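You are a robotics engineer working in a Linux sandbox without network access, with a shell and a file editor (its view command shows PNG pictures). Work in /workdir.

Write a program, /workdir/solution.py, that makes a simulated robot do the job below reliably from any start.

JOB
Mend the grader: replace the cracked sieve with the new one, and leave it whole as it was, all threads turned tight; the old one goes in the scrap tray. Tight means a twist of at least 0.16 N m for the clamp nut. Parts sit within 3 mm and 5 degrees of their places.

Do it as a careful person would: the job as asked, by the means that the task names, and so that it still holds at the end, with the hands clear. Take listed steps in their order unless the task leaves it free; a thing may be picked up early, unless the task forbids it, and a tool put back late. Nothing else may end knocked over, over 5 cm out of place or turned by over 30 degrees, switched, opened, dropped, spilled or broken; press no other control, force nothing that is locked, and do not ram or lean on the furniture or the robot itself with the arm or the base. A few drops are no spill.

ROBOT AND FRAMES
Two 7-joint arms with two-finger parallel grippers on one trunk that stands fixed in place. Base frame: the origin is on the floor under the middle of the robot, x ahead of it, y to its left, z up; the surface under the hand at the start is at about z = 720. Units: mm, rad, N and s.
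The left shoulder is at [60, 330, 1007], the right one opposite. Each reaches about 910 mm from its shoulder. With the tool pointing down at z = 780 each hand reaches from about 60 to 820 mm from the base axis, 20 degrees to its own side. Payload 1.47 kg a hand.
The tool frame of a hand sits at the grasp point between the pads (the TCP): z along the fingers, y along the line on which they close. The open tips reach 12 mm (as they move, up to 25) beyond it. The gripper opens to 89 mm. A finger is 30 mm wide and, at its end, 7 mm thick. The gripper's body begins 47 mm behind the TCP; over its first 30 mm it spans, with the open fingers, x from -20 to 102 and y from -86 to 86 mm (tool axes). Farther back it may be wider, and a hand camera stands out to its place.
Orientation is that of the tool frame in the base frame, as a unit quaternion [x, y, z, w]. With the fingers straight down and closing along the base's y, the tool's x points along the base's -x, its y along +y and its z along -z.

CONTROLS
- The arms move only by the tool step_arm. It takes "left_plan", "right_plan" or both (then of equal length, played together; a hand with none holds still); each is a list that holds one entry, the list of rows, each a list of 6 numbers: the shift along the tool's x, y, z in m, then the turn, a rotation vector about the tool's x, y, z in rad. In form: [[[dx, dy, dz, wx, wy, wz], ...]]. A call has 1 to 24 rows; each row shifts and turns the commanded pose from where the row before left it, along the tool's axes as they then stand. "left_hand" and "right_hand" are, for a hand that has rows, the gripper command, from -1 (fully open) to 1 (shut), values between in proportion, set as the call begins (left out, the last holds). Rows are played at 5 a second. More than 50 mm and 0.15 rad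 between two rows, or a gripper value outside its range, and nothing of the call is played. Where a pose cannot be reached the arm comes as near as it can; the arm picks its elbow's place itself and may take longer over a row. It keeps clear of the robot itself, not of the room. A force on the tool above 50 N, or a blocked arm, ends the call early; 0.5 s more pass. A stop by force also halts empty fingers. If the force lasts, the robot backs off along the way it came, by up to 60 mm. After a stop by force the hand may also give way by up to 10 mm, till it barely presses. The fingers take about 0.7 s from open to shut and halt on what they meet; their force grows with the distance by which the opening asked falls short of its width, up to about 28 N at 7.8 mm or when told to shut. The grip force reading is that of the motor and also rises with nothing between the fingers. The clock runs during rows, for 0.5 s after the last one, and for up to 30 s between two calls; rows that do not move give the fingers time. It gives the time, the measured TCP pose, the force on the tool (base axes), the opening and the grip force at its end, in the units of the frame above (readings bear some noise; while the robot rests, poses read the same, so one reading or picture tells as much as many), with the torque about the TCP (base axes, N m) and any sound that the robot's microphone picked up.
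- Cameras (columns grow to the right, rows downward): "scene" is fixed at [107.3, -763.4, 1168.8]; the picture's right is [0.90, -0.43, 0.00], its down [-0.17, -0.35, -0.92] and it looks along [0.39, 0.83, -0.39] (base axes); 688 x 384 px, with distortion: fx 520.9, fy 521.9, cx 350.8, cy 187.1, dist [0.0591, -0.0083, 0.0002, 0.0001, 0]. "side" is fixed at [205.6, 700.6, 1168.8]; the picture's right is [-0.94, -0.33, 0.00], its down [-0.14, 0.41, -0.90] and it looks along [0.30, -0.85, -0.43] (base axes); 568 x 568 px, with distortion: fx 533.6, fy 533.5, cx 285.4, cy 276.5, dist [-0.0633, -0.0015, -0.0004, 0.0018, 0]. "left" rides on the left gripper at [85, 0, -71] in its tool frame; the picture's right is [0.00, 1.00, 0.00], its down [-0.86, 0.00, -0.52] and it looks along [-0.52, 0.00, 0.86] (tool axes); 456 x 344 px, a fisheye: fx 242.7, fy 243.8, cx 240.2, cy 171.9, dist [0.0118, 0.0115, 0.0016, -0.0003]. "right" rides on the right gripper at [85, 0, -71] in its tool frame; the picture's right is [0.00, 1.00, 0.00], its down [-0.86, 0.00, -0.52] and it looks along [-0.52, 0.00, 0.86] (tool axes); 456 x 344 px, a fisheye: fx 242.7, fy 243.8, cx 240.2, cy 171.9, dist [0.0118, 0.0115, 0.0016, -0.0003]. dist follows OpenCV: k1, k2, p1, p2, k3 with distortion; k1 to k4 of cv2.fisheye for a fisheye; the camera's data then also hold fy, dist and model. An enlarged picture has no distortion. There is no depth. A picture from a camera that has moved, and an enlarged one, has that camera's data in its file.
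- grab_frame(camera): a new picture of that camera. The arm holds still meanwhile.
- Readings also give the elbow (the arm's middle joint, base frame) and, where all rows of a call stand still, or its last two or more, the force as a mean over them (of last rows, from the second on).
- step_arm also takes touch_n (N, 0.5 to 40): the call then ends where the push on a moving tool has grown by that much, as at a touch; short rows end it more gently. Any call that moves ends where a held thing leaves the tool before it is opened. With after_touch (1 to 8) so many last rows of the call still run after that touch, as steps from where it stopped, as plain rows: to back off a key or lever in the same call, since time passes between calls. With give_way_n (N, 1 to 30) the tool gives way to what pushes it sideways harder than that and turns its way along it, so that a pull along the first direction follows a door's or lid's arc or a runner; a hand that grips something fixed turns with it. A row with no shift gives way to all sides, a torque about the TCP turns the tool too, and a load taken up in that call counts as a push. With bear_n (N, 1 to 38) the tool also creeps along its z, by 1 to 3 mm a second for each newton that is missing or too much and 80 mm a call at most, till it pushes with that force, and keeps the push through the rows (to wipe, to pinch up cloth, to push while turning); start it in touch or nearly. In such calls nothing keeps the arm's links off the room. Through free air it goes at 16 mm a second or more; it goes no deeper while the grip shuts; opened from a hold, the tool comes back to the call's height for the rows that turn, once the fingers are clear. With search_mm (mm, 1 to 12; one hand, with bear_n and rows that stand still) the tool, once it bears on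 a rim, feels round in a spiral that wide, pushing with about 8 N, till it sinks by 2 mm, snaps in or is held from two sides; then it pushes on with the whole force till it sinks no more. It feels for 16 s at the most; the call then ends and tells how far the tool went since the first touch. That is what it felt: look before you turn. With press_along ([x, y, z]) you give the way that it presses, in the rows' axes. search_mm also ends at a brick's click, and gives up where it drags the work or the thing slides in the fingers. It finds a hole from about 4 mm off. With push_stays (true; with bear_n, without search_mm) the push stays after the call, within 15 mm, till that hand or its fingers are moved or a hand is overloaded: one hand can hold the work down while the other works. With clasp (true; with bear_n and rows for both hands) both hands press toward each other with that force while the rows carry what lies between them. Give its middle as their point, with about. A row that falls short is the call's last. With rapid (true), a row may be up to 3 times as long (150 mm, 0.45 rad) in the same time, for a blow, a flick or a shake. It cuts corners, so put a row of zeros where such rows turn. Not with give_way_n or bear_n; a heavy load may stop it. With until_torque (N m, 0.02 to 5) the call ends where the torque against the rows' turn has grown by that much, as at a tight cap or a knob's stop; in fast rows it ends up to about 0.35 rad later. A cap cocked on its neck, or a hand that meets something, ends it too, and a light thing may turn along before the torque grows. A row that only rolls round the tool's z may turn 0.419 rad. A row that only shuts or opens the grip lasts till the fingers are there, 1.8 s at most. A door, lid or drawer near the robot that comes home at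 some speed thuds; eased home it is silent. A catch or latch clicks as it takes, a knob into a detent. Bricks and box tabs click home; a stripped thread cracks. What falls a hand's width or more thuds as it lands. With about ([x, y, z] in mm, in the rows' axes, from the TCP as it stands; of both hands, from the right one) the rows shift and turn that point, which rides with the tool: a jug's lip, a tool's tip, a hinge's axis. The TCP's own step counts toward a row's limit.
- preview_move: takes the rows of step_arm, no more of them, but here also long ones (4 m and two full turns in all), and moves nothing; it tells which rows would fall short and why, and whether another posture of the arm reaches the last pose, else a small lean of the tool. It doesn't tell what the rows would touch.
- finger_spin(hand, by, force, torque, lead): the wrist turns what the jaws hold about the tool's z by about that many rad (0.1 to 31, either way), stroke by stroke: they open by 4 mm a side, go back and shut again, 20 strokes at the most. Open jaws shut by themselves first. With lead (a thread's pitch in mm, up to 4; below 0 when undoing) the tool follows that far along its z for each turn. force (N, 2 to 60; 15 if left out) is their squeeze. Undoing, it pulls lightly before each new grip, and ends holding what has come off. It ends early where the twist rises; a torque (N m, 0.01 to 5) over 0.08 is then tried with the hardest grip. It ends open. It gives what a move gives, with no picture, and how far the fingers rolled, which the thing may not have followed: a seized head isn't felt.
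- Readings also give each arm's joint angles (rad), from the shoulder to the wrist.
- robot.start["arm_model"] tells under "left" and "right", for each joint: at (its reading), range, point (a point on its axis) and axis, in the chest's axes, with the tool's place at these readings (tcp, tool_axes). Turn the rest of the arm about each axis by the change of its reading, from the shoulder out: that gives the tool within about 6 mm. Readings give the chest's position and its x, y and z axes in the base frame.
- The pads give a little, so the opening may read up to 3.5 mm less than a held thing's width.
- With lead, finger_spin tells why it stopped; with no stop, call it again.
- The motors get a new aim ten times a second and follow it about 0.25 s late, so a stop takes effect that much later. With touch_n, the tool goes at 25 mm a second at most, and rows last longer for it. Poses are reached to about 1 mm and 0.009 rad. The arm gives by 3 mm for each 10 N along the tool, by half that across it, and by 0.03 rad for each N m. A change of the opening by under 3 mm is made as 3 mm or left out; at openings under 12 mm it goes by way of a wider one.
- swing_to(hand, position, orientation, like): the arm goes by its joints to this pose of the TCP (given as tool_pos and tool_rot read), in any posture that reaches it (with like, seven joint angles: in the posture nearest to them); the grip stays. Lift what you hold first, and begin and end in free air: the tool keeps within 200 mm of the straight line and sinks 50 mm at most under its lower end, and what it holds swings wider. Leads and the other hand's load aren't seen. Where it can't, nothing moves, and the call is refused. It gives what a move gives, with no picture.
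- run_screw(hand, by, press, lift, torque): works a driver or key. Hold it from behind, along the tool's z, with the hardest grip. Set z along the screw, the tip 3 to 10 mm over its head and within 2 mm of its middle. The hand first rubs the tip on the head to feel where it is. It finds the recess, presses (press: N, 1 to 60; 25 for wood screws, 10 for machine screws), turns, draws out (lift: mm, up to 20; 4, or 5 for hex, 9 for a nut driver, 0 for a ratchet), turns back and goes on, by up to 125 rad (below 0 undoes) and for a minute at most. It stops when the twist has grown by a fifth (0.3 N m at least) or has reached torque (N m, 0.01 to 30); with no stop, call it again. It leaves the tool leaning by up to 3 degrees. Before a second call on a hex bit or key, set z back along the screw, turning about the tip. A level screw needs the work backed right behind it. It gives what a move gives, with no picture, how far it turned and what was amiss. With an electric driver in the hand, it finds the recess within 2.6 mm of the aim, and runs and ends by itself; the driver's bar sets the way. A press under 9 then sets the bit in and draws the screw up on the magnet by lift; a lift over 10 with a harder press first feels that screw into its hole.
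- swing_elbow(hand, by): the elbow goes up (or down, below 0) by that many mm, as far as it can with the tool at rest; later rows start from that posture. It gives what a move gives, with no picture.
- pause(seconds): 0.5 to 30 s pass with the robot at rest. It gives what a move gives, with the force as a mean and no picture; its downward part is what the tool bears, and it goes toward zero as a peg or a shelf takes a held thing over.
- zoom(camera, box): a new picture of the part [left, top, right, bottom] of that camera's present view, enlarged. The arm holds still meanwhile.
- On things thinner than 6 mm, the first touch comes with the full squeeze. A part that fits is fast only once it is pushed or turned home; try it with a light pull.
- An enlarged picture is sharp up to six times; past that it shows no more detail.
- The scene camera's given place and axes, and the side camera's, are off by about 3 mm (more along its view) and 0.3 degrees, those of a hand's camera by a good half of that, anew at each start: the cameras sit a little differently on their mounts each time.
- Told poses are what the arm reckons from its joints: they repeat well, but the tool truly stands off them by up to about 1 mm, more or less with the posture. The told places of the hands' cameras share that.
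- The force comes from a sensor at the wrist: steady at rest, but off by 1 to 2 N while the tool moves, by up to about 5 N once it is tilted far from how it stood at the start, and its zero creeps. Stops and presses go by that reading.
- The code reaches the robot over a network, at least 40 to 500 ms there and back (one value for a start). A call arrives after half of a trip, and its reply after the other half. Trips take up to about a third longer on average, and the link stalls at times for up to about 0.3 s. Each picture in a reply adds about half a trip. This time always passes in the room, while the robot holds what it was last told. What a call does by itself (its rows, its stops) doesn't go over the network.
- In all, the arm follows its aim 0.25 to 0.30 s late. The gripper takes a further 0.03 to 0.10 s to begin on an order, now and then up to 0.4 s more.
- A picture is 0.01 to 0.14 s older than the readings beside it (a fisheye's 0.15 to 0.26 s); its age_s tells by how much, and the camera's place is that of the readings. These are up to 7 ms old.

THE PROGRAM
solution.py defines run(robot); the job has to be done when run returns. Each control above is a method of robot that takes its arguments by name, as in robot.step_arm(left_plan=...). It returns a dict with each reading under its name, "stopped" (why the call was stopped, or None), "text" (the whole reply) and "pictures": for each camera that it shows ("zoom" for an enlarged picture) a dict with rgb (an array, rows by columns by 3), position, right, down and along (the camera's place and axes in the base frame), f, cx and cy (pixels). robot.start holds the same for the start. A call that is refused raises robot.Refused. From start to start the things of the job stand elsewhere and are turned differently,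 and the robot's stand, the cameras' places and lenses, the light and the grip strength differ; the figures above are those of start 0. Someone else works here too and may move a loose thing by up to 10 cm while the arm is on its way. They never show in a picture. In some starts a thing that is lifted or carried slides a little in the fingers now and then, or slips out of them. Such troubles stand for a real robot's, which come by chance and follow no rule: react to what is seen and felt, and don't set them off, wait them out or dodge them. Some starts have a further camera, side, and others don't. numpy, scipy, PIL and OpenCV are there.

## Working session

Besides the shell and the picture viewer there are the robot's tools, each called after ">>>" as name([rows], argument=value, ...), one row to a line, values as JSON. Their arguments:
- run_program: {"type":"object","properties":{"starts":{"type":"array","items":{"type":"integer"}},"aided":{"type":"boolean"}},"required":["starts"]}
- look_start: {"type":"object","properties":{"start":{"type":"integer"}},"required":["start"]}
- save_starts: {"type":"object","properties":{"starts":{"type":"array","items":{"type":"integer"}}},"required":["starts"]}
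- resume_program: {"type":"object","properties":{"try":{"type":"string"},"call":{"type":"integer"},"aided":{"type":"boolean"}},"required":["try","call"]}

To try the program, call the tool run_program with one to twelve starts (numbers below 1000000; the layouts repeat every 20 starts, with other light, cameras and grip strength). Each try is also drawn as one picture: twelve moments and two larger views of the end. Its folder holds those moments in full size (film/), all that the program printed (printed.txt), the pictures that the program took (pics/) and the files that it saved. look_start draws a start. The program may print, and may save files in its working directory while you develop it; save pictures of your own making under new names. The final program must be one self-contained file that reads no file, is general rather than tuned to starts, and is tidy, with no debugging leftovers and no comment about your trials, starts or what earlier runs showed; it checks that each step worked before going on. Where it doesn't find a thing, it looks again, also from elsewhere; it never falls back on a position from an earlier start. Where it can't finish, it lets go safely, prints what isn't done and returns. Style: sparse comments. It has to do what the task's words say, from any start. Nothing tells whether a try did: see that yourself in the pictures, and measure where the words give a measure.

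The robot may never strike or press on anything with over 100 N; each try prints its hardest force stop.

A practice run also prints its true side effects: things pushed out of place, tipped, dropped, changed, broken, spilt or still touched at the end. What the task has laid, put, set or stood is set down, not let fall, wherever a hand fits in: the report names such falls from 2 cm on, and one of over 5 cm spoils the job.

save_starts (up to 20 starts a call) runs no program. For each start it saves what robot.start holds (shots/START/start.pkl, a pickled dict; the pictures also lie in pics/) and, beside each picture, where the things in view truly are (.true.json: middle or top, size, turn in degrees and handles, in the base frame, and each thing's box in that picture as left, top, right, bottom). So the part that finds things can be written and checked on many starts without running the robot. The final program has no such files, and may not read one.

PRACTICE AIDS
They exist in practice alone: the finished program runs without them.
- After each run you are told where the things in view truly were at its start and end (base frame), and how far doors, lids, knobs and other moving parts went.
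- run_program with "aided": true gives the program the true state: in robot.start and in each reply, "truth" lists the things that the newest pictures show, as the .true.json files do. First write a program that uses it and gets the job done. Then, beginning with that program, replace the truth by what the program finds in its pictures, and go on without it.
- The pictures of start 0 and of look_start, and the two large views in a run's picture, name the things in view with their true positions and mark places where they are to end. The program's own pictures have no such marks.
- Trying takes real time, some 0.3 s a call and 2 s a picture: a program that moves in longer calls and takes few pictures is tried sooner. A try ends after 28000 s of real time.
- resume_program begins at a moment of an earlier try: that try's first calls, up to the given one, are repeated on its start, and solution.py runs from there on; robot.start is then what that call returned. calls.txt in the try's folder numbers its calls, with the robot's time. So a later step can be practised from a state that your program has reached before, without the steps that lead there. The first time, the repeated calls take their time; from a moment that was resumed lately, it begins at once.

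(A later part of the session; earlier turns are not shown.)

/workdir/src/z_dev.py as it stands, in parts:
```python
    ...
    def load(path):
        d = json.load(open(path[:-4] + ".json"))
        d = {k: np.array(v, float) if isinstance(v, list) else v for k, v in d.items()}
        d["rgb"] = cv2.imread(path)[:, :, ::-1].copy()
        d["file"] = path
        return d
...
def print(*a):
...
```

```bash
cd /workdir && awk '/unscrew/{f=1} f' runs/025_start25/log.txt | cut -c1-200 | head -130
```

```text
== #28 t58.3 unscrew ['right']
   #29 t59.5 r 1r {'right_hand': -0.21621621621621623} p[606.8, -101.1, 883.6] F[0.0, 0.0, 0.0] T0.01 o54.0 j-2.007  
   #30 t62.7 r 12r {} p[607.3, -101.9, 883.8] F[0.1, -0.7, -0.2] T-0.01 o54.0 j2.175  
   #31 t64.1 r 3r {} p[606.5, -101.0, 882.6] F[-0.4, -0.1, -0.2] T0.0 o54.0 j2.171  
   #32 t65.9 r 1r {'right_hand': 1.0} p[606.5, -101.0, 882.7] F[-0.4, -0.2, -0.1] T0.02 o38.9 j2.171  
   #33 t67.1 r 2r {} p[606.5, -101.0, 882.7] F[-4.2, -1.7, 7.5] T0.03 o38.9 j2.171  
   #34 t69.9 r 10r {} p[606.6, -100.9, 882.9] F[-4.7, -0.7, 7.5] T-0.03 o38.9 j1.321  
   #35 t71.2 r 2r {} p[606.6, -100.9, 882.9] F[-1.5, 1.9, 0.1] T-0.02 o38.4 j1.323  
   #36 t74.0 r 10r {} p[606.5, -100.5, 883.8] F[-1.5, 2.2, -0.1] T-0.03 o38.4 j-2.337  
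   #37 t75.2 r 1r {'right_hand': -0.21621621621621623} p[607.0, -101.4, 884.1] F[-0.5, 0.1, -0.1] T0.0 o53.5 j-2.332  
   #38 t78.4 r 12r {} p[606.2, -101.8, 883.8] F[-0.5, 0.1, -0.3] T0.0 o53.5 j2.15  
   #39 t79.8 r 3r {} p[606.1, -101.4, 885.3] F[-0.3, 0.2, -0.1] T0.0 o53.5 j2.147  
   #40 t81.0 r 1r {'right_hand': 1.0} p[606.1, -101.5, 885.3] F[0.0, 0.0, 0.1] T0.01 o39.2 j2.147  
   #41 t84.2 r 12r {} p[605.9, -100.3, 886.1] F[-1.4, 2.0, -0.2] T0.0 o39.2 j-2.356  
   #42 t85.5 r 1r {'right_hand': -0.21621621621621623} p[606.2, -101.7, 886.1] F[-0.4, -0.1, 0.0] T0.0 o54.0 j-2.356  
   #43 t88.9 r 13r {} p[606.4, -101.9, 886.0] F[-0.2, 0.0, 0.0] T0.0 o54.0 j2.157  
   #44 t90.3 r 3r {} p[606.3, -101.5, 884.7] F[-0.4, 0.0, 0.0] T0.01 o54.0 j2.152  
   #45 t91.5 r 1r {'right_hand': 1.0} p[606.4, -101.5, 884.9] F[-0.3, 0.1, 0.1] T0.0 o39.5 j2.152  
   #46 t94.7 r 12r {} p[605.9, -100.2, 886.3] F[-0.4, 2.2, -0.2] T-0.01 o39.5 j-2.353  
   #47 t95.9 r 1r {'right_hand': -0.21621621621621623} p[606.5, -101.8, 886.6] F[-0.3, 0.0, -0.1] T0.0 o54.3 j-2.346  
   #48 t99.2 r 12r {} p[607.5, -102.0, 886.8] F[-0.1, -0.2, -0.4] T0.01 o54.3 j2.155  
   #49 t100.6 r 3r {} p[607.4, -101.6, 885.6] F[-0.4, 0.0, -0.2] T0.01 o54.3 j2.152  
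   #50 t102.0 r 1r {'right_hand': 1.0} p[606.6, -101.7, 885.7] F[-2.7, -0.2, 0.1] T0.01 o40.0 j2.145  
   #51 t105.2 r 12r {} p[606.1, -100.5, 886.7] F[-1.9, 2.1, -0.3] T-0.03 o40.0 j-2.356  
   #52 t106.5 r 1r {'right_hand': -0.21621621621621623} p[606.9, -101.7, 887.4] F[-0.2, 0.1, -0.3] T0.0 o53.5 j-2.358  
   #53 t109.8 r 13r {} p[607.1, -101.2, 887.3] F[-0.2, 0.2, 0.1] T0.01 o53.5 j2.154  
   #54 t111.2 r 3r {} p[607.2, -101.4, 887.2] F[-0.3, 0.0, -0.1] T0.01 o53.5 j2.15  
   #55 t112.6 r 1r {'right_hand': 1.0} p[606.7, -101.2, 887.3] F[-0.1, 0.1, 0.1] T0.0 o39.5 j2.15  
   #56 t115.8 r 12r {} p[606.5, -100.5, 888.4] F[-1.5, 2.0, -0.4] T-0.02 o39.5 j-2.353  
   #57 t117.0 r 1r {'right_hand': -0.21621621621621623} p[607.0, -101.4, 888.4] F[-0.5, 0.1, 0.1] T0.01 o53.5 j-2.354  
   #58 t120.4 r 13r {} p[606.9, -101.9, 888.9] F[-0.2, 0.1, 0.1] T0.0 o53.5 j2.159  
   #59 t121.8 r 3r {} p[606.9, -101.7, 887.7] F[0.0, 0.2, 0.2] T0.01 o53.5 j2.155  
   #60 t123.8 r 1r {'right_hand': 1.0} p[606.7, -101.6, 887.9] F[-0.2, -0.1, 0.0] T0.01 o39.2 j2.155  
   #61 t127.0 r 12r {} p[606.0, -100.6, 889.2] F[-1.9, 1.5, -0.4] T-0.02 o39.2 j-2.346  
   #62 t128.2 r 1r {'right_hand': -0.21621621621621623} p[606.6, -101.4, 889.2] F[0.0, 0.2, 0.1] T0.0 o54.0 j-2.347  
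   #63 t131.4 r 12r {} p[606.7, -101.7, 889.3] F[-0.2, -0.2, -0.1] T0.0 o54.0 j2.154  
   #64 t132.8 r 3r {} p[606.7, -101.7, 889.2] F[-0.4, 0.3, 0.0] T0.0 o54.0 j2.15  
   #65 t134.0 r 1r {'right_hand': 1.0} p[606.7, -101.6, 889.3] F[-0.4, 0.1, 0.0] T0.0 o38.9 j2.15  
   #66 t137.2 r 12r {} p[605.8, -100.5, 890.4] F[-1.8, 1.4, -0.3] T0.01 o38.9 j-2.351  
   #67 t138.5 r 1r {'right_hand': -0.21621621621621623} p[606.4, -101.5, 890.3] F[-0.3, 0.1, 0.0] T0.01 o54.0 j-2.353  
   #68 t141.9 r 13r {} p[606.7, -101.4, 890.3] F[-0.2, 0.0, -0.1] T0.01 o54.0 j2.157  
   #69 t143.4 r 3r {} p[606.7, -101.4, 890.2] F[-0.3, 0.0, -0.2] T0.01 o54.0 j2.154  
   #70 t145.4 r 1r {'right_hand': 1.0} p[606.5, -101.3, 888.7] F[0.5, 1.0, 0.1] T0.01 o39.2 j2.154  
   #71 t149.4 r 12r {} p[605.9, -100.5, 889.6] F[-0.2, 1.3, -1.5] T0.0 o39.2 j-2.351  
   #72 t150.6 r 1r {'right_hand': -0.21621621621621623} p[606.5, -101.5, 890.6] F[-0.1, 0.1, 0.0] T0.01 o54.0 j-2.354  
   #73 t154.2 r 13r {} p[606.5, -101.4, 890.5] F[-0.1, 0.3, 0.2] T0.0 o54.0 j2.159  
   #74 t155.6 r 3r {} p[606.5, -101.3, 890.5] F[-0.2, 0.2, 0.0] T0.01 o54.0 j2.159  
   #75 t157.6 r 1r {'right_hand': 1.0} p[606.4, -101.2, 890.6] F[-0.1, 0.2, 0.1] T0.01 o39.5 j2.159  
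   #76 t160.8 r 12r {} p[606.9, -100.1, 894.0] F[-2.1, 0.0, 4.4] T0.03 o38.4 j-2.354  
   #77 t162.1 r 1r {'right_hand': -0.21621621621621623} p[606.4, -101.4, 891.8] F[-0.2, 0.3, 0.2] T0.01 o54.3 j-2.351  
   #78 t165.5 r 13r {} p[610.1, -100.5, 895.6] F[5.9, 1.6, 0.8] T0.15 o55.7 j2.168  
   #79 t166.8 r 3r {} p[612.2, -103.2, 892.6] F[8.1, -0.6, 2.7] T0.03 o56.3 j2.169  
   #80 t168.2 r 3r {} p[608.2, -101.3, 894.2] F[9.9, -0.3, 5.9] T0.03 o56.8 j2.159  
   #81 t169.6 r 3r {} p[607.4, -101.1, 891.9] F[10.3, -0.4, 6.1] T0.03 o56.8 j2.164  
   #82 t170.8 r 1r {'right_hand': 1.0} p[607.3, -100.9, 892.6] F[10.6, -0.2, 6.3] T0.03 o40.0 j2.164  
   #83 t174.0 r 12r {} p[596.8, -93.2, 889.3] F[-6.1, 5.7, 6.9] T-0.01 o38.4 j-2.34  
   #84 t176.1 r 1r {'right_hand': -0.21621621621621623} p[594.3, -91.1, 888.1] F[-0.4, 0.1, 0.2] T0.0 o54.3 j-2.328  
   #85 t177.7 r 4r {} p[594.3, -91.4, 888.0] F[-0.2, -0.1, 0.1] T0.0 o54.3 j-2.328  
   #86 t178.8 r 1r {'right_hand': -0.21621621621621623} p[594.3, -91.4, 888.0] F[-0.3, 0.1, 0.1] T0.0 o54.3 j-2.328  
   #87 t179.8 r 1r {} p[598.9, -98.6, 884.0] F[-0.7, 0.4, 0.3] T0.01 o54.3 j-2.225  
   #88 t181.2 r 3r {} p[599.2, -100.0, 891.6] F[-0.4, 0.2, 0.1] T0.0 o54.3 j-2.231  
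   #89 t182.7 r 3r {} p[606.7, -100.8, 891.0] F[-0.5, 0.3, 0.3] T0.0 o54.3 j-2.229  
   #90 t184.8 r 1r {'right_hand': 1.0} p[607.9, -97.5, 892.8] F[3.9, 5.3, 0.5] T-0.08 o39.2 j-2.229  
   #91 t186.0 r 2r {} p[607.6, -97.8, 893.0] F[3.8, 5.1, -4.6] T-0.1 o39.2 j-2.229  
   #92 t187.6 r 4r {} p[607.6, -97.8, 893.0] F[3.9, 5.0, -4.8] T-0.1 o39.2 j-2.229  
   #93 t188.8 r 2r {} p[608.1, -97.0, 892.6] F[3.2, 5.7, 0.2] T-0.13 o39.2 j-2.227  
   #94 t190.9 r 1r {'right_hand': -0.21621621621621623} p[608.0, -96.4, 892.5] F[-0.4, 0.0, 0.1] T0.0 o54.0 j-2.224  
   #95 t194.1 r 12r {} p[603.8, -99.6, 890.9] F[-7.3, -0.1, 2.6] T0.09 o55.2 j2.157  
   #96 t195.5 r 3r {} p[604.7, -99.7, 891.4] F[-6.5, -0.1, 1.9] T0.08 o55.2 j2.162  
   #97 t196.9 r 3r {} p[605.7, -99.7, 892.0] F[-7.0, 1.5, 2.5] T0.05 o55.2 j2.166  
   #98 t198.8 r 1r {'right_hand': 1.0} p[606.0, -97.9, 894.7] F[-7.6, 3.0, 6.2] T0.03 o39.5 j2.168  
   #99 t202.0 r 12r {} p[610.2, -110.3, 892.4] F[-2.4, -9.3, 3.5] T-0.08 o38.9 j-2.335  
   #100 t204.2 r 1r {'right_hand': -0.21621621621621623} p[610.7, -113.1, 891.3] F[-0.5, 0.1, 0.3] T0.01 o54.0 j-2.342  
   #101 t205.9 r 4r {} p[610.8, -113.2, 891.3] F[-0.4, 0.0, 0.4] T0.01 o54.0 j-2.342  
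   #102 t206.9 r 1r {'right_hand': -0.21621621621621623} p[610.8, -113.2, 891.3] F[-0.6, -0.1, 0.4] T0.01 o54.0 j-2.342  
   #103 t208.1 r 1r {} p[609.3, -104.3, 891.8] F[-2.1, -3.0, 0.6] T-0.04 o54.3 j-2.215  
   #104 t209.5 r 3r {} p[609.4, -104.2, 891.7] F[-1.7, -2.6, 0.5] T-0.03 o54.3 j-2.213  
   #105 t210.9 r 3r {} p[607.8, -103.3, 891.3] F[0.2, -3.2, 1.1] T0.01 o54.3 j-2.21  
   #106 t212.8 r 1r {'right_hand': 1.0} p[608.2, -106.5, 893.1] F[-2.4, -8.3, 4.6] T-0.1 o38.9 j-2.203  
   #107 t214.0 r 2r {} p[607.5, -106.4, 893.3] F[-1.3, -7.0, -0.3] T-0.12 o38.9 j-2.203  
   #108 t215.6 r 4r {} p[607.4, -106.2, 893.4] F[-1.3, -6.8, 0.0] T-0.1 o38.9 j-2.204  
   #109 t217.3 r 5r {'touch_n': 5} p[607.5, -108.4, 892.6] F[-2.0, -4.3, -0.3] T-0.04 o38.9 j-2.208 STOP 
Looking again: the clamp nut sticks on the post.
== #109 t217.3 let_go []
   #110 t218.6 r 24r {'touch_n': 3} p[607.3, -108.8, 892.4] F[-3.0, -3.7, 0.7] T-0.03 o38.9 j-2.204 STOP 
   #111 t220.2 r 1r {'right_hand': -0.3513513513513513} p[607.4, -108.8, 892.1] F[-0.5, 0.2, 0.2] T0.0 o59.6 j-2.203  
   #112 t222.0 r 5r {} p[607.0, -105.1, 918.7] F[-0.4, 0.2, 0.1] T0.0 o59.6 j-2.22  
   #113 t223.5 r 3r {} p[607.5, -108.5, 918.6] F[-0.5, 0.3, 0.2] T0.0 o59.6 j-2.217  
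== #113 t223.5 find ['clamp nut']
   #114 t226.6 r 7r {} p[536.3, -101.3, 959.4] F[-0.3, 0.0, 0.7] T-0.01 o59.6 j-2.538  
 #115 seek NUT span 130 -> [734.75 -121.36 718.60 | 0.0 0.0 0.0] score 0.32
 #115 seek NUT span 6 -> [610.75 -105.36 857.10 | 0.0 0.0 25.8] score 0.22
   #116 t229.1 r 6r {} p[596.8, -101.4, 958.4] F[-0.1, 0.0, 0.2] T0.0 o59.6 j-2.484  
 #117 seek NUT span 190 -> [740.75 -143.36 718.60 | 0.0 0.0 0.0] score 0.56
 #117 seek NUT span 6 -> [610.75 -105.36 857.10 | 0.0 0.0 25.8] score 0.38
   #118 t233.2 r 14r {} p[329.9, -429.7, 999.5] F[-0.3, 0.1, 0.3] T0.0 o59.6 j-2.416  
   #119 t236.8 l 14r {} p[496.4, 47.9, 1008.2] F[0.5, 0.0, -1.2] T-0.01 o88.8 j-2.522  
 #120 seek NUT span 450 -> [756.75 -248.36 718.60 | 0.0 0.0 51.6] score 0.73
 #120 seek NUT span 6 -> [606.75 -107.36 857.10 | 0.0 0.0 25.8] score 0.20
== #120 t236.8 take ['right', 'lid', False]
   #121 t241.2 l 14r {} p[329.5, 429.4, 999.7] F[0.2, -0.2, -1.0] T-0.01 o88.8 j-2.218  
   #122 t244.8 r 14r {} p[607.0, -101.5, 906.9] F[-0.3, 0.3, 0.3] T0.01 o59.6 j-1.979  
 #123 fit BASE [606.75 -101.36 718.60 | 0.0 0.0 0.0] -> [609.11 -102.29 718.60 | 0.0 0.0 -0.0] share 0.34
   #124 t246.7 r 3r {} p[606.9, -101.5, 919.3] F[-0.4, 0.1, 0.3] T0.0 o59.6 j-1.988  
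   #125 t249.1 r 8r {} p[536.6, -101.5, 1008.0] F[-0.3, -0.2, 0.3] T0.0 o59.6 j-2.519  
 #127 find_grader [ 616. -116.] 0.34
   #128 t253.4 r 13r {} p[329.6, -430.8, 998.9] F[-0.6, 0.1, 0.5] T0.0 o59.6 j-2.513  
   #129 swing right [-0.318, -0.661, -0.031, 2.525, -0.016, 1.278, -2.227]
   #130 t258.8 l 14r {} p[430.1, 0.5, 1008.5] F[0.5, -0.4, -0.8] T0.0 o88.8 j-2.389  
 #132 find_grader [ 620. -106.] 1.17
   #133 t263.3 l 14r {} p[329.0, 429.9, 998.5] F[0.2, -0.4, -0.7] T0.0 o88.8 j-2.217  
   #134 t267.0 r 14r {} p[620.0, -105.8, 907.0] F[-0.3, 0.1, 0.3] T0.01 o59.6 j-2.135  
 #135 fit BASE [620.00 -106.00 718.60 | 0.0 0.0 0.0] -> [618.70 -112.77 718.60 | 0.0 -0.0 0.0] share 0.14
   #136 t268.9 r 3r {} p[619.6, -105.7, 918.5] F[-0.5, 0.2, 0.1] T0.01 o59.6 j-2.136  
   #137 t271.4 r 8r {} p[549.7, -105.5, 1009.2] F[-0.5, 0.1, 0.2] T0.01 o59.6 j-2.618  
 #139 find_grader [ 616. -115.] 0.29
   #140 t275.7 r 13r {} p[330.3, -430.6, 999.3] F[-0.5, 0.3, 0.3] T0.01 o59.6 j-2.276  
   #141 t279.3 l 14r {} p[431.0, -0.1, 1009.1] F[0.5, -0.6, -0.7] T0.0 o88.8 j-2.384  
 #143 find_grader [ 620. -106.] 1.17
   #144 t284.0 l 14r {} p[330.2, 430.6, 998.5] F[-0.2, -0.7, -0.9] T-0.01 o88.8 j-2.224  
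   #145 t287.6 r 14r {} p[620.6, -106.4, 906.4] F[-0.4, 0.1, 0.2] T0.01 o59.6 j-2.094  
 #146 fit BASE [620.00 -106.00 718.60 | 0.0 0.0 0.0] -> [616.95 -115.37 718.60 | -0.0 -0.0 0.0] share 0.77
 #146 best_fit LID [616.95 -115.37 828.60 | 0.0 0.0 0.0] -> [616.91 -114.68 828.66 | 0.1 0.2 0.0] share 0.83
   #147 t289.6 r 3r {} p[616.7, -115.2, 906.1] F[-0.4, 0.0, 0.1] T0.01 o59.6 j-2.1  
 #148 fit BASE [616.95 -115.37 718.60 | 0.0 0.0 0.0] -> [616.64 -115.36 718.60 | -0.0 -0.0 0.0] share 1.00
 #148 best_fit LID [616.64 -115.36 828.60 | 0.1 0.2 0.0] -> [616.60 -114.77 828.46 | 0.1 0.4 -0.0] share 0.77
   #149 t291.4 r 3r {} p[617.3, -116.0, 906.1] F[-0.5, 0.0, 0.1] T0.0 o59.6 j-2.101  
   #150 t293.7 r 7r {'touch_n': 4} p[617.4, -116.1, 871.9] F[-0.3, 0.1, 0.2] T0.02 o59.6 j-2.087  
   #151 t295.7 r 6r {'touch_n': 3} p[617.1, -116.2, 863.9] F[-0.4, 0.3, 0.1] T0.02 o59.6 j-2.084  
 #152 fit BASE [616.64 -115.36 718.60 | 0.0 0.0 0.0] -> [616.58 -115.13 718.60 | -0.0 -0.0 -0.0] share 1.00
```

```bash
cd /workdir && python - <<'E'
import json
log=json.load(open('runs/025_start25/log.json'))
for n in (66,70,71,75,76,77):
    name,kw,r=log[n]
    print(n,{k:(v if 'plan' not in k else (len(v[0]),v[0][0])) for k,v in kw.items()})
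    for t in r['truth']:
        if t['name'] in('clamp nut','grader base'): print('   ',t)
    print('   ',r['right_tool_pos'],r['right_tool_rot'],r['right_wrist_torque'],r['right_grasp_force'])
print(log[76][2]['text'])
E
sed -n '/calibrate/,/unscrew/p' runs/025_start25/log.txt | cut -c1-220
cat > solution.py <<'E'
import numpy as np
def show(r):
    T={t['name']:t for t in r['truth']}
    f=lambda t:(t['centre'],t['foot_top_z'],t['yaw'],t['tilt'])
    print(r['t'],r['right_tool_pos'],r['right_wrist_force'],r['right_wrist_torque'],r['right_opening'],r['right_joint angles'][6],'nut',f(T['clamp nut']),'base',f(T['grader base']) if 'grader base' in T else None)
def run(robot):
    show(robot.start)
    for k in range(13):
        show(robot.step_arm(right_plan=[[[0,0,-1.25*4.8/13/(2000*np.pi),0,0,-4.8/13]]]))
E
```

```text
66 {'right_plan': (12, [0.0, 0.0, -7.957747154594768e-05, 0.0, 0.0, -0.39999999999999997])}
    {'name': 'clamp nut', 'centre': [607.0, -100.0, 875.0], 'size': [40.0, 40.0, 20.0], 'yaw': 36.0, 'tilt': 0, 'foot_top_z': [865.0, 885.0]}
    {'name': 'grader base', 'centre': [607.0, -100.0, 795.0], 'size': [140.0, 140.0, 150.0], 'yaw': -90.0, 'tilt': 0, 'foot_top_z': [720.0, 871.0]}
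    [605.8, -100.5, 890.4] [0.074, 0.997, 0.001, -0.002] [0.0, -0.04, 0.01] 28.4
70 {'right_plan': (1, [0.0, 0.0, 0.0, 0.0, 0.0, 0.0]), 'right_hand': 1.0}
    {'name': 'clamp nut', 'centre': [607.0, -100.0, 875.0], 'size': [40.0, 40.0, 20.0], 'yaw': 36.0, 'tilt': 0, 'foot_top_z': [865.0, 885.0]}
    {'name': 'grader base', 'centre': [607.0, -100.0, 795.0], 'size': [140.0, 140.0, 150.0], 'yaw': -90.0, 'tilt': 0, 'foot_top_z': [720.0, 870.0]}
    [606.5, -101.3, 888.7] [-0.62, 0.785, 0.0, 0.002] [-0.07, -0.11, 0.01] 27.6
71 {'right_plan': (12, [0.0, 0.0, -7.957747154594768e-05, 0.0, 0.0, -0.39999999999999997])}
    {'name': 'clamp nut', 'centre': [607.0, -100.0, 876.0], 'size': [40.0, 40.0, 20.0], 'yaw': -50.0, 'tilt': 0, 'foot_top_z': [866.0, 886.0]}
    {'name': 'grader base', 'centre': [607.0, -100.0, 795.0], 'size': [140.0, 140.0, 150.0], 'yaw': -90.0, 'tilt': 0, 'foot_top_z': [720.0, 870.0]}
    [605.9, -100.5, 889.6] [0.073, 0.997, -0.001, -0.001] [0.04, 0.02, 0.0] 28.0
75 {'right_plan': (1, [0.0, 0.0, 0.0, 0.0, 0.0, 0.0]), 'right_hand': 1.0}
    {'name': 'clamp nut', 'centre': [607.0, -100.0, 876.0], 'size': [40.0, 40.0, 20.0], 'yaw': -50.0, 'tilt': 0, 'foot_top_z': [866.0, 886.0]}
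    {'name': 'grader base', 'centre': [607.0, -100.0, 795.0], 'size': [140.0, 140.0, 150.0], 'yaw': -90.0, 'tilt': 0, 'foot_top_z': [720.0, 870.0]}
    [606.4, -101.2, 890.6] [-0.617, 0.787, 0.0, 0.002] [-0.04, -0.03, 0.01] 28.2
76 {'right_plan': (12, [0.0, 0.0, -7.957747154594768e-05, 0.0, 0.0, -0.39999999999999997])}
    {'name': 'clamp nut', 'centre': [623.0, -102.0, 880.0], 'size': [40.0, 40.0, 20.0], 'yaw': 96.0, 'tilt': 0, 'foot_top_z': [870.0, 891.0]}
    {'name': 'grader base', 'centre': [622.0, -106.0, 795.0], 'size': [140.0, 140.0, 150.0], 'yaw': 47.0, 'tilt': 0, 'foot_top_z': [720.0, 870.0]}
    [606.9, -100.1, 894.0] [0.074, 0.997, 0.003, 0.003] [0.07, -0.29, 0.03] 22.8
77 {'right_plan': (1, [0.0, 0.0, 0.0, 0.0, 0.0, 0.0]), 'right_hand': -0.21621621621621623}
    {'name': 'clamp nut', 'centre': [625.0, -101.0, 879.0], 'size': [40.0, 40.0, 20.0], 'yaw': 99.0, 'tilt': 16, 'foot_top_z': [861.0, 896.0]}
    {'name': 'grader base', 'centre': [622.0, -106.0, 795.0], 'size': [140.0, 140.0, 150.0], 'yaw': 47.0, 'tilt': 0, 'foot_top_z': [720.0, 870.0]}
    [606.4, -101.4, 891.8] [0.076, 0.997, 0.002, 0.003] [-0.04, -0.03, 0.01] 0.2
t: 160.8
left_tool_pos: [329.9, 429.9, 1000.1]
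left_tool_rot: [-0.586, 0.811, 0.001, 0.0]
left_wrist_force: [0.6, 0.0, -0.7]
left_wrist_torque: [0.02, 0.09, -0.01]
left_opening: 88.8
left_grasp_force: 0.1
left_joint angles: [-0.312, -0.661, -0.031, 2.522, -0.023, 1.283, -2.222]
left_elbow: [-73.0, 289.0, 1270.2]
right_tool_pos: [606.9, -100.1, 894.0]
right_tool_rot: [0.074, 0.997, 0.003, 0.003]
right_wrist_force: [-2.1, 0.0, 4.4]
right_wrist_torque: [0.07, -0.29, 0.03]
right_opening: 38.4
right_grasp_force: 22.8
right_joint angles: [-0.14, 0.571, 0.675, 1.609, -0.389, 1.093, -2.354]
right_elbow: [255.1, -323.9, 1230.9]
right joints allow a turn about the tool's z of: [5.76, -1.047]
chest position: [-0.1, -0.1, 1007.0]
chest axes: [[1.0, 0.0001, 0.0], [-0.0001, 1.0, 0.0], [0.0, 0.0, 1.0]]
== #8 t16.1 calibrate ['right']
   #9 t23.3 r 24r {} p[579.8, -146.1, 936.5] F[-0.2, -0.1, 0.0] T0.0 o88.8 j0.719  
   #10 t26.1 r 10r {} p[605.9, -104.2, 913.9] F[-0.3, -0.1, -0.1] T0.0 o88.8 j1.752  
   #12 t31.2 r 19r {} p[606.5, -104.3, 913.6] F[-0.1, -0.3, -0.3] T0.0 o88.8 j-0.234  
   #14 t36.1 r 18r {} p[606.1, -104.6, 913.5] F[-0.2, -0.1, -0.2] T0.0 o88.8 j-2.033  
 #15 seek NUT span 30 -> [608.67 -100.67 858.50 | 0.0 0.0 0.0] score 0.88
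 #15 seek NUT span 30 -> [606.67 -100.67 858.50 | 0.0 0.0 0.0] score 0.91
 #15 seek NUT span 30 -> [608.67 -100.67 858.50 | 0.0 0.0 0.0] score 0.92
 #15 fit_mount fix [ 0.27 -1.17 -1.65] [-1.61  1.3   0.77] ['[606.56 -101.08 718.47 | 0.0 0.0 2.6]', '[606.69 -100.98 828.19 | 0.0 0.0 0.0]', '[606.61 -101.04 857.14 | 0.0 0.0 0.2]'] share 0.83
   #16 t38.6 r 3r {} p[606.3, -101.3, 908.2] F[0.0, -0.2, -0.1] T0.0 o88.8 j-2.025  
   #17 t40.2 r 1r {'right_hand': 1.0} p[606.2, -101.2, 908.2] F[0.1, -0.1, -0.1] T0.0 o0.0 j-2.025  
   #18 t42.9 r 14r {'touch_n': 2} p[606.7, -101.2, 901.6] F[-0.3, 0.0, 0.6] T0.0 o0.0 j-2.021 STOP 
   #19 t44.7 r 5r {} p[606.5, -101.2, 916.1] F[-0.2, 0.1, -0.2] T-0.01 o0.0 j-2.028  
   #20 t46.3 r 1r {'right_hand': -1.0} p[606.5, -101.2, 916.1] F[-0.2, 0.1, -0.1] T0.0 o88.8 j-2.028  
 #20 fit_mount fix [ 0.25 -1.14 -1.79] [-1.99  1.36  0.81] ['[606.57 -101.07 718.63 | 0.0 0.0 2.9]', '[606.68 -100.98 828.35 | 0.0 0.0 0.1]', '[606.62 -101.03 857.31 | 0.0 0.0 0.1]'] share 0.87
== #20 t46.3 take ['right', 'clamp nut', False]
   #21 t48.5 r 3r {} p[607.3, -100.9, 921.7] F[-0.1, 0.0, 0.1] T0.0 o88.8 j-2.032  
   #22 t49.7 r 1r {'right_hand': -0.5315315315315317} p[607.2, -100.9, 921.7] F[-0.3, 0.1, -0.1] T0.0 o67.5 j-2.025  
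 #23 fit BASE [606.57 -101.07 718.60 | 0.0 0.0 0.0] -> [606.78 -101.29 718.60 | -0.0 -0.0 0.0] share 1.00
 #23 seek NUT span 2 -> [606.78 -99.29 857.10 | 0.0 0.0 0.0] score 0.91
 #23 fit NUT [606.78 -101.29 857.10 | 0.0 0.0 0.0] -> [607.27 -101.00 856.84 | 0.0 0.0 0.1] share 0.95
 #23 fit NUT [606.78 -101.29 864.60 | 0.0 0.0 0.0] -> [602.37 -98.38 864.59 | 0.0 0.0 14.9] share 0.33
   #24 t51.6 r 3r {} p[607.2, -100.8, 921.7] F[-0.2, 0.1, -0.1] T0.0 o67.5 j-2.025  
   #25 t53.8 r 7r {'touch_n': 4} p[606.8, -101.0, 890.2] F[-0.2, 0.0, 0.1] T0.0 o67.5 j-2.009  
   #26 t55.9 r 6r {'touch_n': 3} p[606.5, -101.2, 883.0] F[-0.3, -0.1, -0.1] T0.01 o67.5 j-2.005  
 #27 fit BASE [606.78 -101.29 718.60 | 0.0 0.0 0.0] -> [606.75 -101.36 718.60 | -0.0 -0.0 0.0] share 1.00
 #27 seek NUT span 2 -> [608.75 -101.36 857.10 | 0.0 0.0 0.0] score 0.93
 #27 fit NUT [606.75 -101.36 857.10 | 0.0 0.0 0.0] -> [607.63 -101.34 856.94 | 0.0 0.0 0.4] share 0.91
 #27 fit NUT [606.75 -101.36 864.60 | 0.0 0.0 0.0] -> [603.23 -98.71 864.59 | -0.0 -0.0 -3.2] share 0.34
   #28 t58.3 r 1r {'right_hand': 1.0} p[606.6, -100.6, 883.7] F[-1.5, 2.2, 0.0] T-0.02 o40.0 j-2.005  
== #28 t58.3 unscrew ['right']
```

>>> resume_program(try="025_start25", call=75, aided=true)

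```text
start 25: the program ran to its end; ended at 173 s after 13 calls; force stops 0; side effects: grader knob is still touched; picture: runs/026_start25/film.png
truly, at the start (base frame, mm): green sieve middle [607.0, -100.0, 759.0], turned -90.0 degrees; blue sieve middle [607.0, -100.0, 780.0], turned -90.0 degrees; new sieve middle [586.0, -285.0, 733.0], turned -95.0 degrees; red sieve middle [607.0, -100.0, 822.0], turned -90.0 degrees; grader lid middle [607.0, -100.0, 844.0], turned -90.0 degrees; clamp nut middle [607.0, -100.0, 869.0], turned -90.0 degrees; cracked sieve middle [607.0, -100.0, 801.0], turned -90.0 degrees; scrap tray top [616.0, 163.0, 724.0], turned -95.0 degrees; scrap tray middle [616.0, 163.0, 737.0], turned -95.0 degrees; grader base middle [607.0, -100.0, 795.0], turned -90.0 degrees; red plug middle [494.0, -446.0, 726.0], turned 0.0 degrees; thumb nut middle [547.0, 330.0, 728.0], turned -90.0 degrees
truly, at the end (base frame, mm): green sieve middle [606.0, -101.0, 759.0], turned -70.0 degrees; blue sieve middle [606.0, -101.0, 780.0], turned -71.0 degrees; new sieve middle [586.0, -285.0, 733.0], turned -95.0 degrees; red sieve middle [607.0, -101.0, 822.0], turned -71.0 degrees; grader lid middle [607.0, -101.0, 844.0], turned -71.0 degrees; clamp nut middle [607.0, -101.0, 880.0], turned -154.0 degrees; cracked sieve middle [607.0, -101.0, 801.0], turned -71.0 degrees; scrap tray top [616.0, 163.0, 724.0], turned -95.0 degrees; grader base middle [606.0, -101.0, 795.0], turned -69.0 degrees; scrap tray middle [616.0, 163.0, 737.0], turned -95.0 degrees; leaflet middle [898.0, -1.0, 853.0], turned -94.0 degrees; thumb nut middle [547.0, 410.0, 728.0], turned -90.0 degrees; thumb nut middle [547.0, 330.0, 728.0],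 turned -90.0 degrees; red plug middle [494.0, -446.0, 726.0], turned 0.0 degrees; blue plug middle [588.0, -474.0, 726.0], turned 0.0 degrees; spindle middle [697.0, 325.0, 765.0], turned -90.0 degrees
, -100.0, 795.0], [720.0, 870.0], -90.0, 0)
158.6 [605.7, -101.6, 889.9] [-2.4, 0.3, 0.0] [-0.06, 0.0, -0.46] 39.2 1.822 nut ([606.0, -101.0, 876.0], [866.0, 886.0], -42.0, 0) base ([606.0, -101.0, 795.0], [720.0, 871.0], -84.0, 0)
160.4 [607.2, -101.7, 894.7] [-0.1, 0.3, -0.1] [-0.04, 0.0, 0.01] 39.5 1.463 nut ([608.0, -102.0, 882.0], [871.0, 892.0], -27.0, 0) base ([606.0, -101.0, 795.0], [720.0, 870.0], -69.0, 0)
162.2 [606.6, -101.0, 892.6] [-1.4, -0.7, 2.2] [-0.08, 0.01, 0.01] 39.5 1.117 nut ([607.0, -101.0, 879.0], [869.0, 889.0], -6.0, 0) base ([606.0, -101.0, 795.0], [720.0, 870.0], -69.0, 0)
163.2 [606.1, -100.9, 892.1] [-0.5, 0.6, 0.2] [-0.04, -0.01, 0.0] 39.5 0.759 nut ([607.0, -101.0, 879.0], [869.0, 889.0], 16.0, 0) base ([606.0, -101.0, 795.0], [720.0, 870.0], -69.0, 0)
164.2 [606.9, -101.1, 892.9] [-1.5, -0.3, 0.6] [-0.01, 0.04, 0.01] 39.5 0.414 nut ([608.0, -101.0, 880.0], [870.0, 890.0], 36.0, 0) base ([606.0, -101.0, 795.0], [720.0, 870.0], -69.0, 0)
165.2 [606.3, -101.1, 892.5] [-1.4, -0.7, 1.3] [-0.03, 0.01, 0.01] 39.5 0.063 nut ([607.0, -100.0, 879.0], [869.0, 890.0], 58.0, 0) base ([606.0, -101.0, 795.0], [720.0, 870.0], -69.0, 0)
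166.3 [606.3, -101.2, 892.5] [-0.3, -0.2, -0.2] [0.03, -0.03, 0.01] 39.5 -0.288 nut ([607.0, -100.0, 879.0], [869.0, 890.0], 79.0, 0) base ([606.0, -101.0, 795.0], [720.0, 870.0], -69.0, 0)
167.4 [606.2, -101.1, 892.2] [-1.0, -0.4, 0.7] [-0.04, -0.02, 0.01] 39.5 -0.634 nut ([607.0, -100.0, 879.0], [869.0, 889.0], 100.0, 0) base ([606.0, -101.0, 795.0], [720.0, 870.0], -69.0, 0)
168.4 [606.6, -101.2, 892.4] [-0.3, 0.0, 0.0] [-0.02, -0.03, 0.0] 39.5 -0.983 nut ([607.0, -100.0, 879.0], [869.0, 889.0], 121.0, 0) base ([606.0, -101.0, 795.0], [720.0, 870.0], -69.0, 0)
169.4 [606.7, -101.0, 892.8] [-0.5, 0.3, 0.1] [-0.04, -0.06, 0.0] 39.5 -1.33 nut ([607.0, -100.0, 880.0], [869.0, 890.0], 142.0, 0) base ([606.0, -101.0, 795.0], [720.0, 870.0], -69.0, 0)
170.4 [606.9, -101.7, 892.5] [-0.3, 0.2, -0.4] [-0.04, -0.05, 0.0] 39.5 -1.677 nut ([607.0, -101.0, 879.0], [869.0, 890.0], 163.0, 0) base ([606.0, -101.0, 795.0], [720.0, 870.0], -69.0, 0)
171.3 [606.6, -101.7, 892.3] [-0.2, 0.3, -0.3] [-0.05, -0.03, 0.0] 39.5 -2.023 nut ([607.0, -101.0, 879.0], [869.0, 889.0], -175.0, 0) base ([606.0, -101.0, 795.0], [720.0, 870.0], -69.0, 0)
172.4 [606.7, -101.0, 893.1] [-0.3, 0.5, -0.2] [-0.08, -0.05, 0.0] 39.5 -2.36 nut ([607.0, -101.0, 880.0], [870.0, 890.0], -154.0, 1) base ([606.0, -101.0, 795.0], [720.0, 870.0], -69.0, 0)
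```

```bash
cd /workdir && cat > tools/exp_head.py <<'E'
import numpy as np
def show(r,tag=''):
    T={t['name']:t for t in r['truth']}
    f=lambda t:(t['centre'][:2],t['foot_top_z'][0],t['yaw'],t['tilt'])
    print(tag,r['t'],r['right_tool_pos'],r['right_wrist_force'],r['right_wrist_torque'][2],r['right_opening'],r['right_joint angles'][6],'nut',f(T['clamp nut']),'base',f(T['grader base']) if 'grader base' in T else None, r.get('stopped') or '', [l for l in r['text'].split('\n') if 'sound' in l or 'hear' in l] or '')
def mv(robot,tag,dz=0,w=0,n=1,**k):
    r=robot.step_arm(right_plan=[[[0,0,-dz/1000/n,0,0,w/n]]*n],**k); show(r,tag); return r
E
cat tools/exp_head.py - > solution.py <<'E'
def run(robot):
    show(robot.start)
    for k in range(4): mv(robot,'up',dz=1)
    mv(robot,'still',n=3)
    for k in range(6): mv(robot,'ccw',w=-0.08)
    mv(robot,'up',dz=3)
E
```

```text
(no output)
```

>>> resume_program(try="025_start25", call=75, aided=true)

```text
start 25: the program ran to its end; ended at 172 s after 12 calls; force stops 0; side effects: grader knob is still touched; picture: runs/027_start25/film.png
truly, at the start (base frame, mm): green sieve middle [607.0, -100.0, 759.0], turned -90.0 degrees; blue sieve middle [607.0, -100.0, 780.0], turned -90.0 degrees; new sieve middle [586.0, -285.0, 733.0], turned -95.0 degrees; red sieve middle [607.0, -100.0, 822.0], turned -90.0 degrees; grader lid middle [607.0, -100.0, 844.0], turned -90.0 degrees; clamp nut middle [607.0, -100.0, 869.0], turned -90.0 degrees; cracked sieve middle [607.0, -100.0, 801.0], turned -90.0 degrees; scrap tray top [616.0, 163.0, 724.0], turned -95.0 degrees; scrap tray middle [616.0, 163.0, 737.0], turned -95.0 degrees; grader base middle [607.0, -100.0, 795.0], turned -90.0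 degrees; red plug middle [494.0, -446.0, 726.0], turned 0.0 degrees; thumb nut middle [547.0, 330.0, 728.0], turned -90.0 degrees
truly, at the end (base frame, mm): green sieve middle [607.0, -100.0, 759.0], turned -90.0 degrees; blue sieve middle [607.0, -100.0, 780.0], turned -90.0 degrees; new sieve middle [586.0, -285.0, 733.0], turned -95.0 degrees; red sieve middle [607.0, -100.0, 822.0], turned -90.0 degrees; grader lid middle [607.0, -100.0, 844.0], turned -90.0 degrees; clamp nut middle [607.0, -100.0, 884.0], turned -23.0 degrees; cracked sieve middle [607.0, -100.0, 801.0], turned -90.0 degrees; scrap tray top [616.0, 163.0, 724.0], turned -95.0 degrees; grader base middle [607.0, -100.0, 795.0], turned -90.0 degrees; scrap tray middle [616.0, 163.0, 737.0], turned -95.0 degrees; leaflet middle [898.0, -1.0, 853.0], turned -94.0 degrees; thumb nut middle [547.0, 410.0, 728.0], turned -90.0 degrees; thumb nut middle [547.0, 330.0, 728.0], turned -90.0 degrees; red plug middle [494.0, -446.0, 726.0], turned 0.0 degrees; blue plug middle [588.0, -474.0, 726.0], turned 0.0 degrees; spindle middle [697.0, 325.0, 765.0], turned -90.0 degrees
 157.6 [606.6, -101.1, 890.9] [-0.1, 0.2, 0.1] 0.01 39.5 2.159 nut ([607.0, -100.0], 866.0, -50.0, 0) base ([607.0, -100.0], 720.0, -90.0, 0)  
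up 159.4 [607.0, -100.9, 894.4] [-0.4, -0.2, 0.3] 0.01 39.5 2.159 nut ([607.0, -100.0], 870.0, -50.0, 0) base ([607.0, -100.0], 720.0, -90.0, 0)  
up 161.3 [606.5, -101.1, 893.7] [-0.4, 0.1, -0.1] 0.01 39.5 2.159 nut ([607.0, -100.0], 869.0, -50.0, 0) base ([607.0, -100.0], 720.0, -90.0, 0)  
up 162.3 [606.4, -101.2, 894.3] [-0.2, 0.2, -0.1] 0.0 39.5 2.159 nut ([607.0, -100.0], 870.0, -50.0, 0) base ([607.0, -100.0], 720.0, -90.0, 0)  
up 163.3 [606.6, -101.0, 895.5] [-0.2, 0.3, -0.2] 0.0 39.5 2.161 nut ([607.0, -100.0], 871.0, -50.0, 0) base ([607.0, -100.0], 720.0, -90.0, 0)  
still 164.7 [606.5, -101.0, 895.3] [-0.2, 0.3, 0.0] 0.01 39.5 2.161 nut ([607.0, -100.0], 871.0, -50.0, 0) base ([607.0, -100.0], 720.0, -90.0, 0)  
ccw 165.8 [606.5, -101.0, 895.2] [-0.3, 0.3, -0.5] 0.0 39.5 2.087 nut ([607.0, -100.0], 870.0, -45.0, 0) base ([607.0, -100.0], 720.0, -90.0, 0)  
ccw 166.8 [606.6, -101.2, 895.1] [-0.2, 0.3, -0.2] 0.0 39.5 2.011 nut ([607.0, -100.0], 870.0, -41.0, 0) base ([607.0, -100.0], 720.0, -90.0, 0)  
ccw 167.8 [606.4, -100.7, 895.0] [-0.1, 0.3, -0.2] 0.0 39.5 1.936 nut ([607.0, -100.0], 870.0, -36.0, 0) base ([607.0, -100.0], 720.0, -90.0, 0)  
ccw 168.8 [606.7, -101.4, 895.9] [-0.2, 0.0, -0.2] 0.01 39.5 1.861 nut ([607.0, -101.0], 871.0, -32.0, 0) base ([607.0, -100.0], 720.0, -90.0, 0)  
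ccw 169.9 [606.4, -101.1, 895.4] [-0.3, 0.2, -0.3] 0.0 39.5 1.78 nut ([607.0, -100.0], 871.0, -27.0, 0) base ([607.0, -100.0], 720.0, -90.0, 0)  
ccw 170.9 [606.3, -100.8, 895.3] [-0.4, 0.3, -0.1] 0.0 39.5 1.71 nut ([607.0, -100.0], 870.0, -23.0, 0) base ([607.0, -100.0], 720.0, -90.0, 0)  
up 171.9 [606.5, -100.9, 898.2] [-0.1, 0.2, -0.3] 0.0 39.5 1.712 nut ([607.0, -100.0], 874.0, -23.0, 0) base ([607.0, -100.0], 720.0, -90.0, 0)
```

```bash
cd /workdir && cat runs/027_start25/printed.txt
```

```text
 157.6 [606.6, -101.1, 890.9] [-0.1, 0.2, 0.1] 0.01 39.5 2.159 nut ([607.0, -100.0], 866.0, -50.0, 0) base ([607.0, -100.0], 720.0, -90.0, 0)  
up 159.4 [607.0, -100.9, 894.4] [-0.4, -0.2, 0.3] 0.01 39.5 2.159 nut ([607.0, -100.0], 870.0, -50.0, 0) base ([607.0, -100.0], 720.0, -90.0, 0)  
up 161.3 [606.5, -101.1, 893.7] [-0.4, 0.1, -0.1] 0.01 39.5 2.159 nut ([607.0, -100.0], 869.0, -50.0, 0) base ([607.0, -100.0], 720.0, -90.0, 0)  
up 162.3 [606.4, -101.2, 894.3] [-0.2, 0.2, -0.1] 0.0 39.5 2.159 nut ([607.0, -100.0], 870.0, -50.0, 0) base ([607.0, -100.0], 720.0, -90.0, 0)  
up 163.3 [606.6, -101.0, 895.5] [-0.2, 0.3, -0.2] 0.0 39.5 2.161 nut ([607.0, -100.0], 871.0, -50.0, 0) base ([607.0, -100.0], 720.0, -90.0, 0)  
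still 164.7 [606.5, -101.0, 895.3] [-0.2, 0.3, 0.0] 0.01 39.5 2.161 nut ([607.0, -100.0], 871.0, -50.0, 0) base ([607.0, -100.0], 720.0, -90.0, 0)  
ccw 165.8 [606.5, -101.0, 895.2] [-0.3, 0.3, -0.5] 0.0 39.5 2.087 nut ([607.0, -100.0], 870.0, -45.0, 0) base ([607.0, -100.0], 720.0, -90.0, 0)  
ccw 166.8 [606.6, -101.2, 895.1] [-0.2, 0.3, -0.2] 0.0 39.5 2.011 nut ([607.0, -100.0], 870.0, -41.0, 0) base ([607.0, -100.0], 720.0, -90.0, 0)  
ccw 167.8 [606.4, -100.7, 895.0] [-0.1, 0.3, -0.2] 0.0 39.5 1.936 nut ([607.0, -100.0], 870.0, -36.0, 0) base ([607.0, -100.0], 720.0, -90.0, 0)  
ccw 168.8 [606.7, -101.4, 895.9] [-0.2, 0.0, -0.2] 0.01 39.5 1.861 nut ([607.0, -101.0], 871.0, -32.0, 0) base ([607.0, -100.0], 720.0, -90.0, 0)  
ccw 169.9 [606.4, -101.1, 895.4] [-0.3, 0.2, -0.3] 0.0 39.5 1.78 nut ([607.0, -100.0], 871.0, -27.0, 0) base ([607.0, -100.0], 720.0, -90.0, 0)  
ccw 170.9 [606.3, -100.8, 895.3] [-0.4, 0.3, -0.1] 0.0 39.5 1.71 nut ([607.0, -100.0], 870.0, -23.0, 0) base ([607.0, -100.0], 720.0, -90.0, 0)  
up 171.9 [606.5, -100.9, 898.2] [-0.1, 0.2, -0.3] 0.0 39.5 1.712 nut ([607.0, -100.0], 874.0, -23.0, 0) base ([607.0, -100.0], 720.0, -90.0, 0)  
```

```bash
cd /workdir && python - <<'E'
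import json,glob,numpy as np
log=json.load(open('runs/025_start25/log.json'))
for n in range(58,79):
    name,kw,r=log[n]
    print(n,round(r['t']-log[n-1][2]['t'],1),len(kw['right_plan'][0]),r['right_tool_pos'],r['right_joint angles'],r['right_elbow'],[l for l in r['text'].split('\n') if not l.startswith(('left','right','chest','t:'))])
print(log[0][2]['arm_model']['right']['range'])
E
```

```text
58 3.4 13 [606.9, -101.9, 888.9] [0.508, 0.487, -0.141, 1.618, 0.082, 1.045, 2.159] [223.0, -247.0, 1242.0] []
59 1.4 3 [606.9, -101.7, 887.7] [0.508, 0.487, -0.138, 1.62, 0.08, 1.044, 2.155] [223.9, -246.9, 1241.0] []
60 2.0 1 [606.7, -101.6, 887.9] [0.508, 0.487, -0.138, 1.62, 0.082, 1.044, 2.155] [223.9, -246.8, 1242.0] []
61 3.2 12 [606.0, -100.6, 889.2] [-0.145, 0.585, 0.686, 1.606, -0.4, 1.098, -2.346] [257.8, -325.0, 1229.1] []
62 1.2 1 [606.6, -101.4, 889.2] [-0.147, 0.585, 0.684, 1.606, -0.398, 1.098, -2.347] [258.1, -326.2, 1229.0] []
63 3.2 12 [606.7, -101.7, 889.3] [0.51, 0.485, -0.14, 1.618, 0.079, 1.047, 2.154] [223.0, -246.8, 1242.2] []
64 1.4 3 [606.7, -101.7, 889.2] [0.508, 0.487, -0.138, 1.616, 0.077, 1.047, 2.15] [223.0, -246.8, 1242.2] []
65 1.2 1 [606.7, -101.6, 889.3] [0.508, 0.485, -0.138, 1.616, 0.077, 1.047, 2.15] [223.0, -246.8, 1242.2] []
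66 3.2 12 [605.8, -100.5, 890.4] [-0.143, 0.583, 0.684, 1.604, -0.398, 1.101, -2.351] [258.0, -324.9, 1229.1] []
67 1.3 1 [606.4, -101.5, 890.3] [-0.143, 0.583, 0.682, 1.604, -0.396, 1.101, -2.353] [258.0, -324.9, 1229.1] []
68 3.4 13 [606.7, -101.4, 890.3] [0.51, 0.485, -0.14, 1.614, 0.077, 1.051, 2.157] [222.8, -247.0, 1242.0] []
69 1.5 3 [606.7, -101.4, 890.2] [0.51, 0.485, -0.138, 1.614, 0.075, 1.049, 2.154] [222.8, -247.0, 1242.0] []
70 2.0 1 [606.5, -101.3, 888.7] [0.51, 0.48, -0.138, 1.628, 0.075, 1.033, 2.154] [221.9, -248.0, 1243.1] []
71 4.0 12 [605.9, -100.5, 889.6] [-0.138, 0.581, 0.679, 1.606, -0.398, 1.098, -2.351] [258.1, -324.0, 1229.0] []
72 1.2 1 [606.5, -101.5, 890.6] [-0.141, 0.581, 0.679, 1.604, -0.396, 1.1, -2.354] [257.9, -325.0, 1229.9] []
73 3.6 13 [606.5, -101.4, 890.5] [0.513, 0.478, -0.141, 1.627, 0.077, 1.037, 2.159] [220.9, -248.0, 1243.0] []
74 1.4 3 [606.5, -101.3, 890.5] [0.513, 0.478, -0.141, 1.627, 0.077, 1.037, 2.159] [220.9, -248.0, 1243.0] []
75 2.0 1 [606.4, -101.2, 890.6] [0.511, 0.478, -0.141, 1.625, 0.077, 1.038, 2.159] [222.0, -248.0, 1242.9] []
76 3.2 12 [606.9, -100.1, 894.0] [-0.14, 0.571, 0.675, 1.609, -0.389, 1.093, -2.354] [255.1, -323.9, 1230.9] []
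77 1.3 1 [606.4, -101.4, 891.8] [-0.14, 0.569, 0.674, 1.616, -0.389, 1.087, -2.351] [254.8, -324.1, 1232.1] []
78 3.4 13 [610.1, -100.5, 895.6] [0.515, 0.476, -0.145, 1.618, 0.075, 1.037, 2.168] [221.0, -247.9, 1244.0] []
[[-3.05433, 3.05433], [-2.02458, 2.05949], [-3.05433, 3.05433], [-0.05236, 3.15905], [-3.05433, 3.05433], [-1.65806, 3.10669], [-3.05433, 3.05433]]
```

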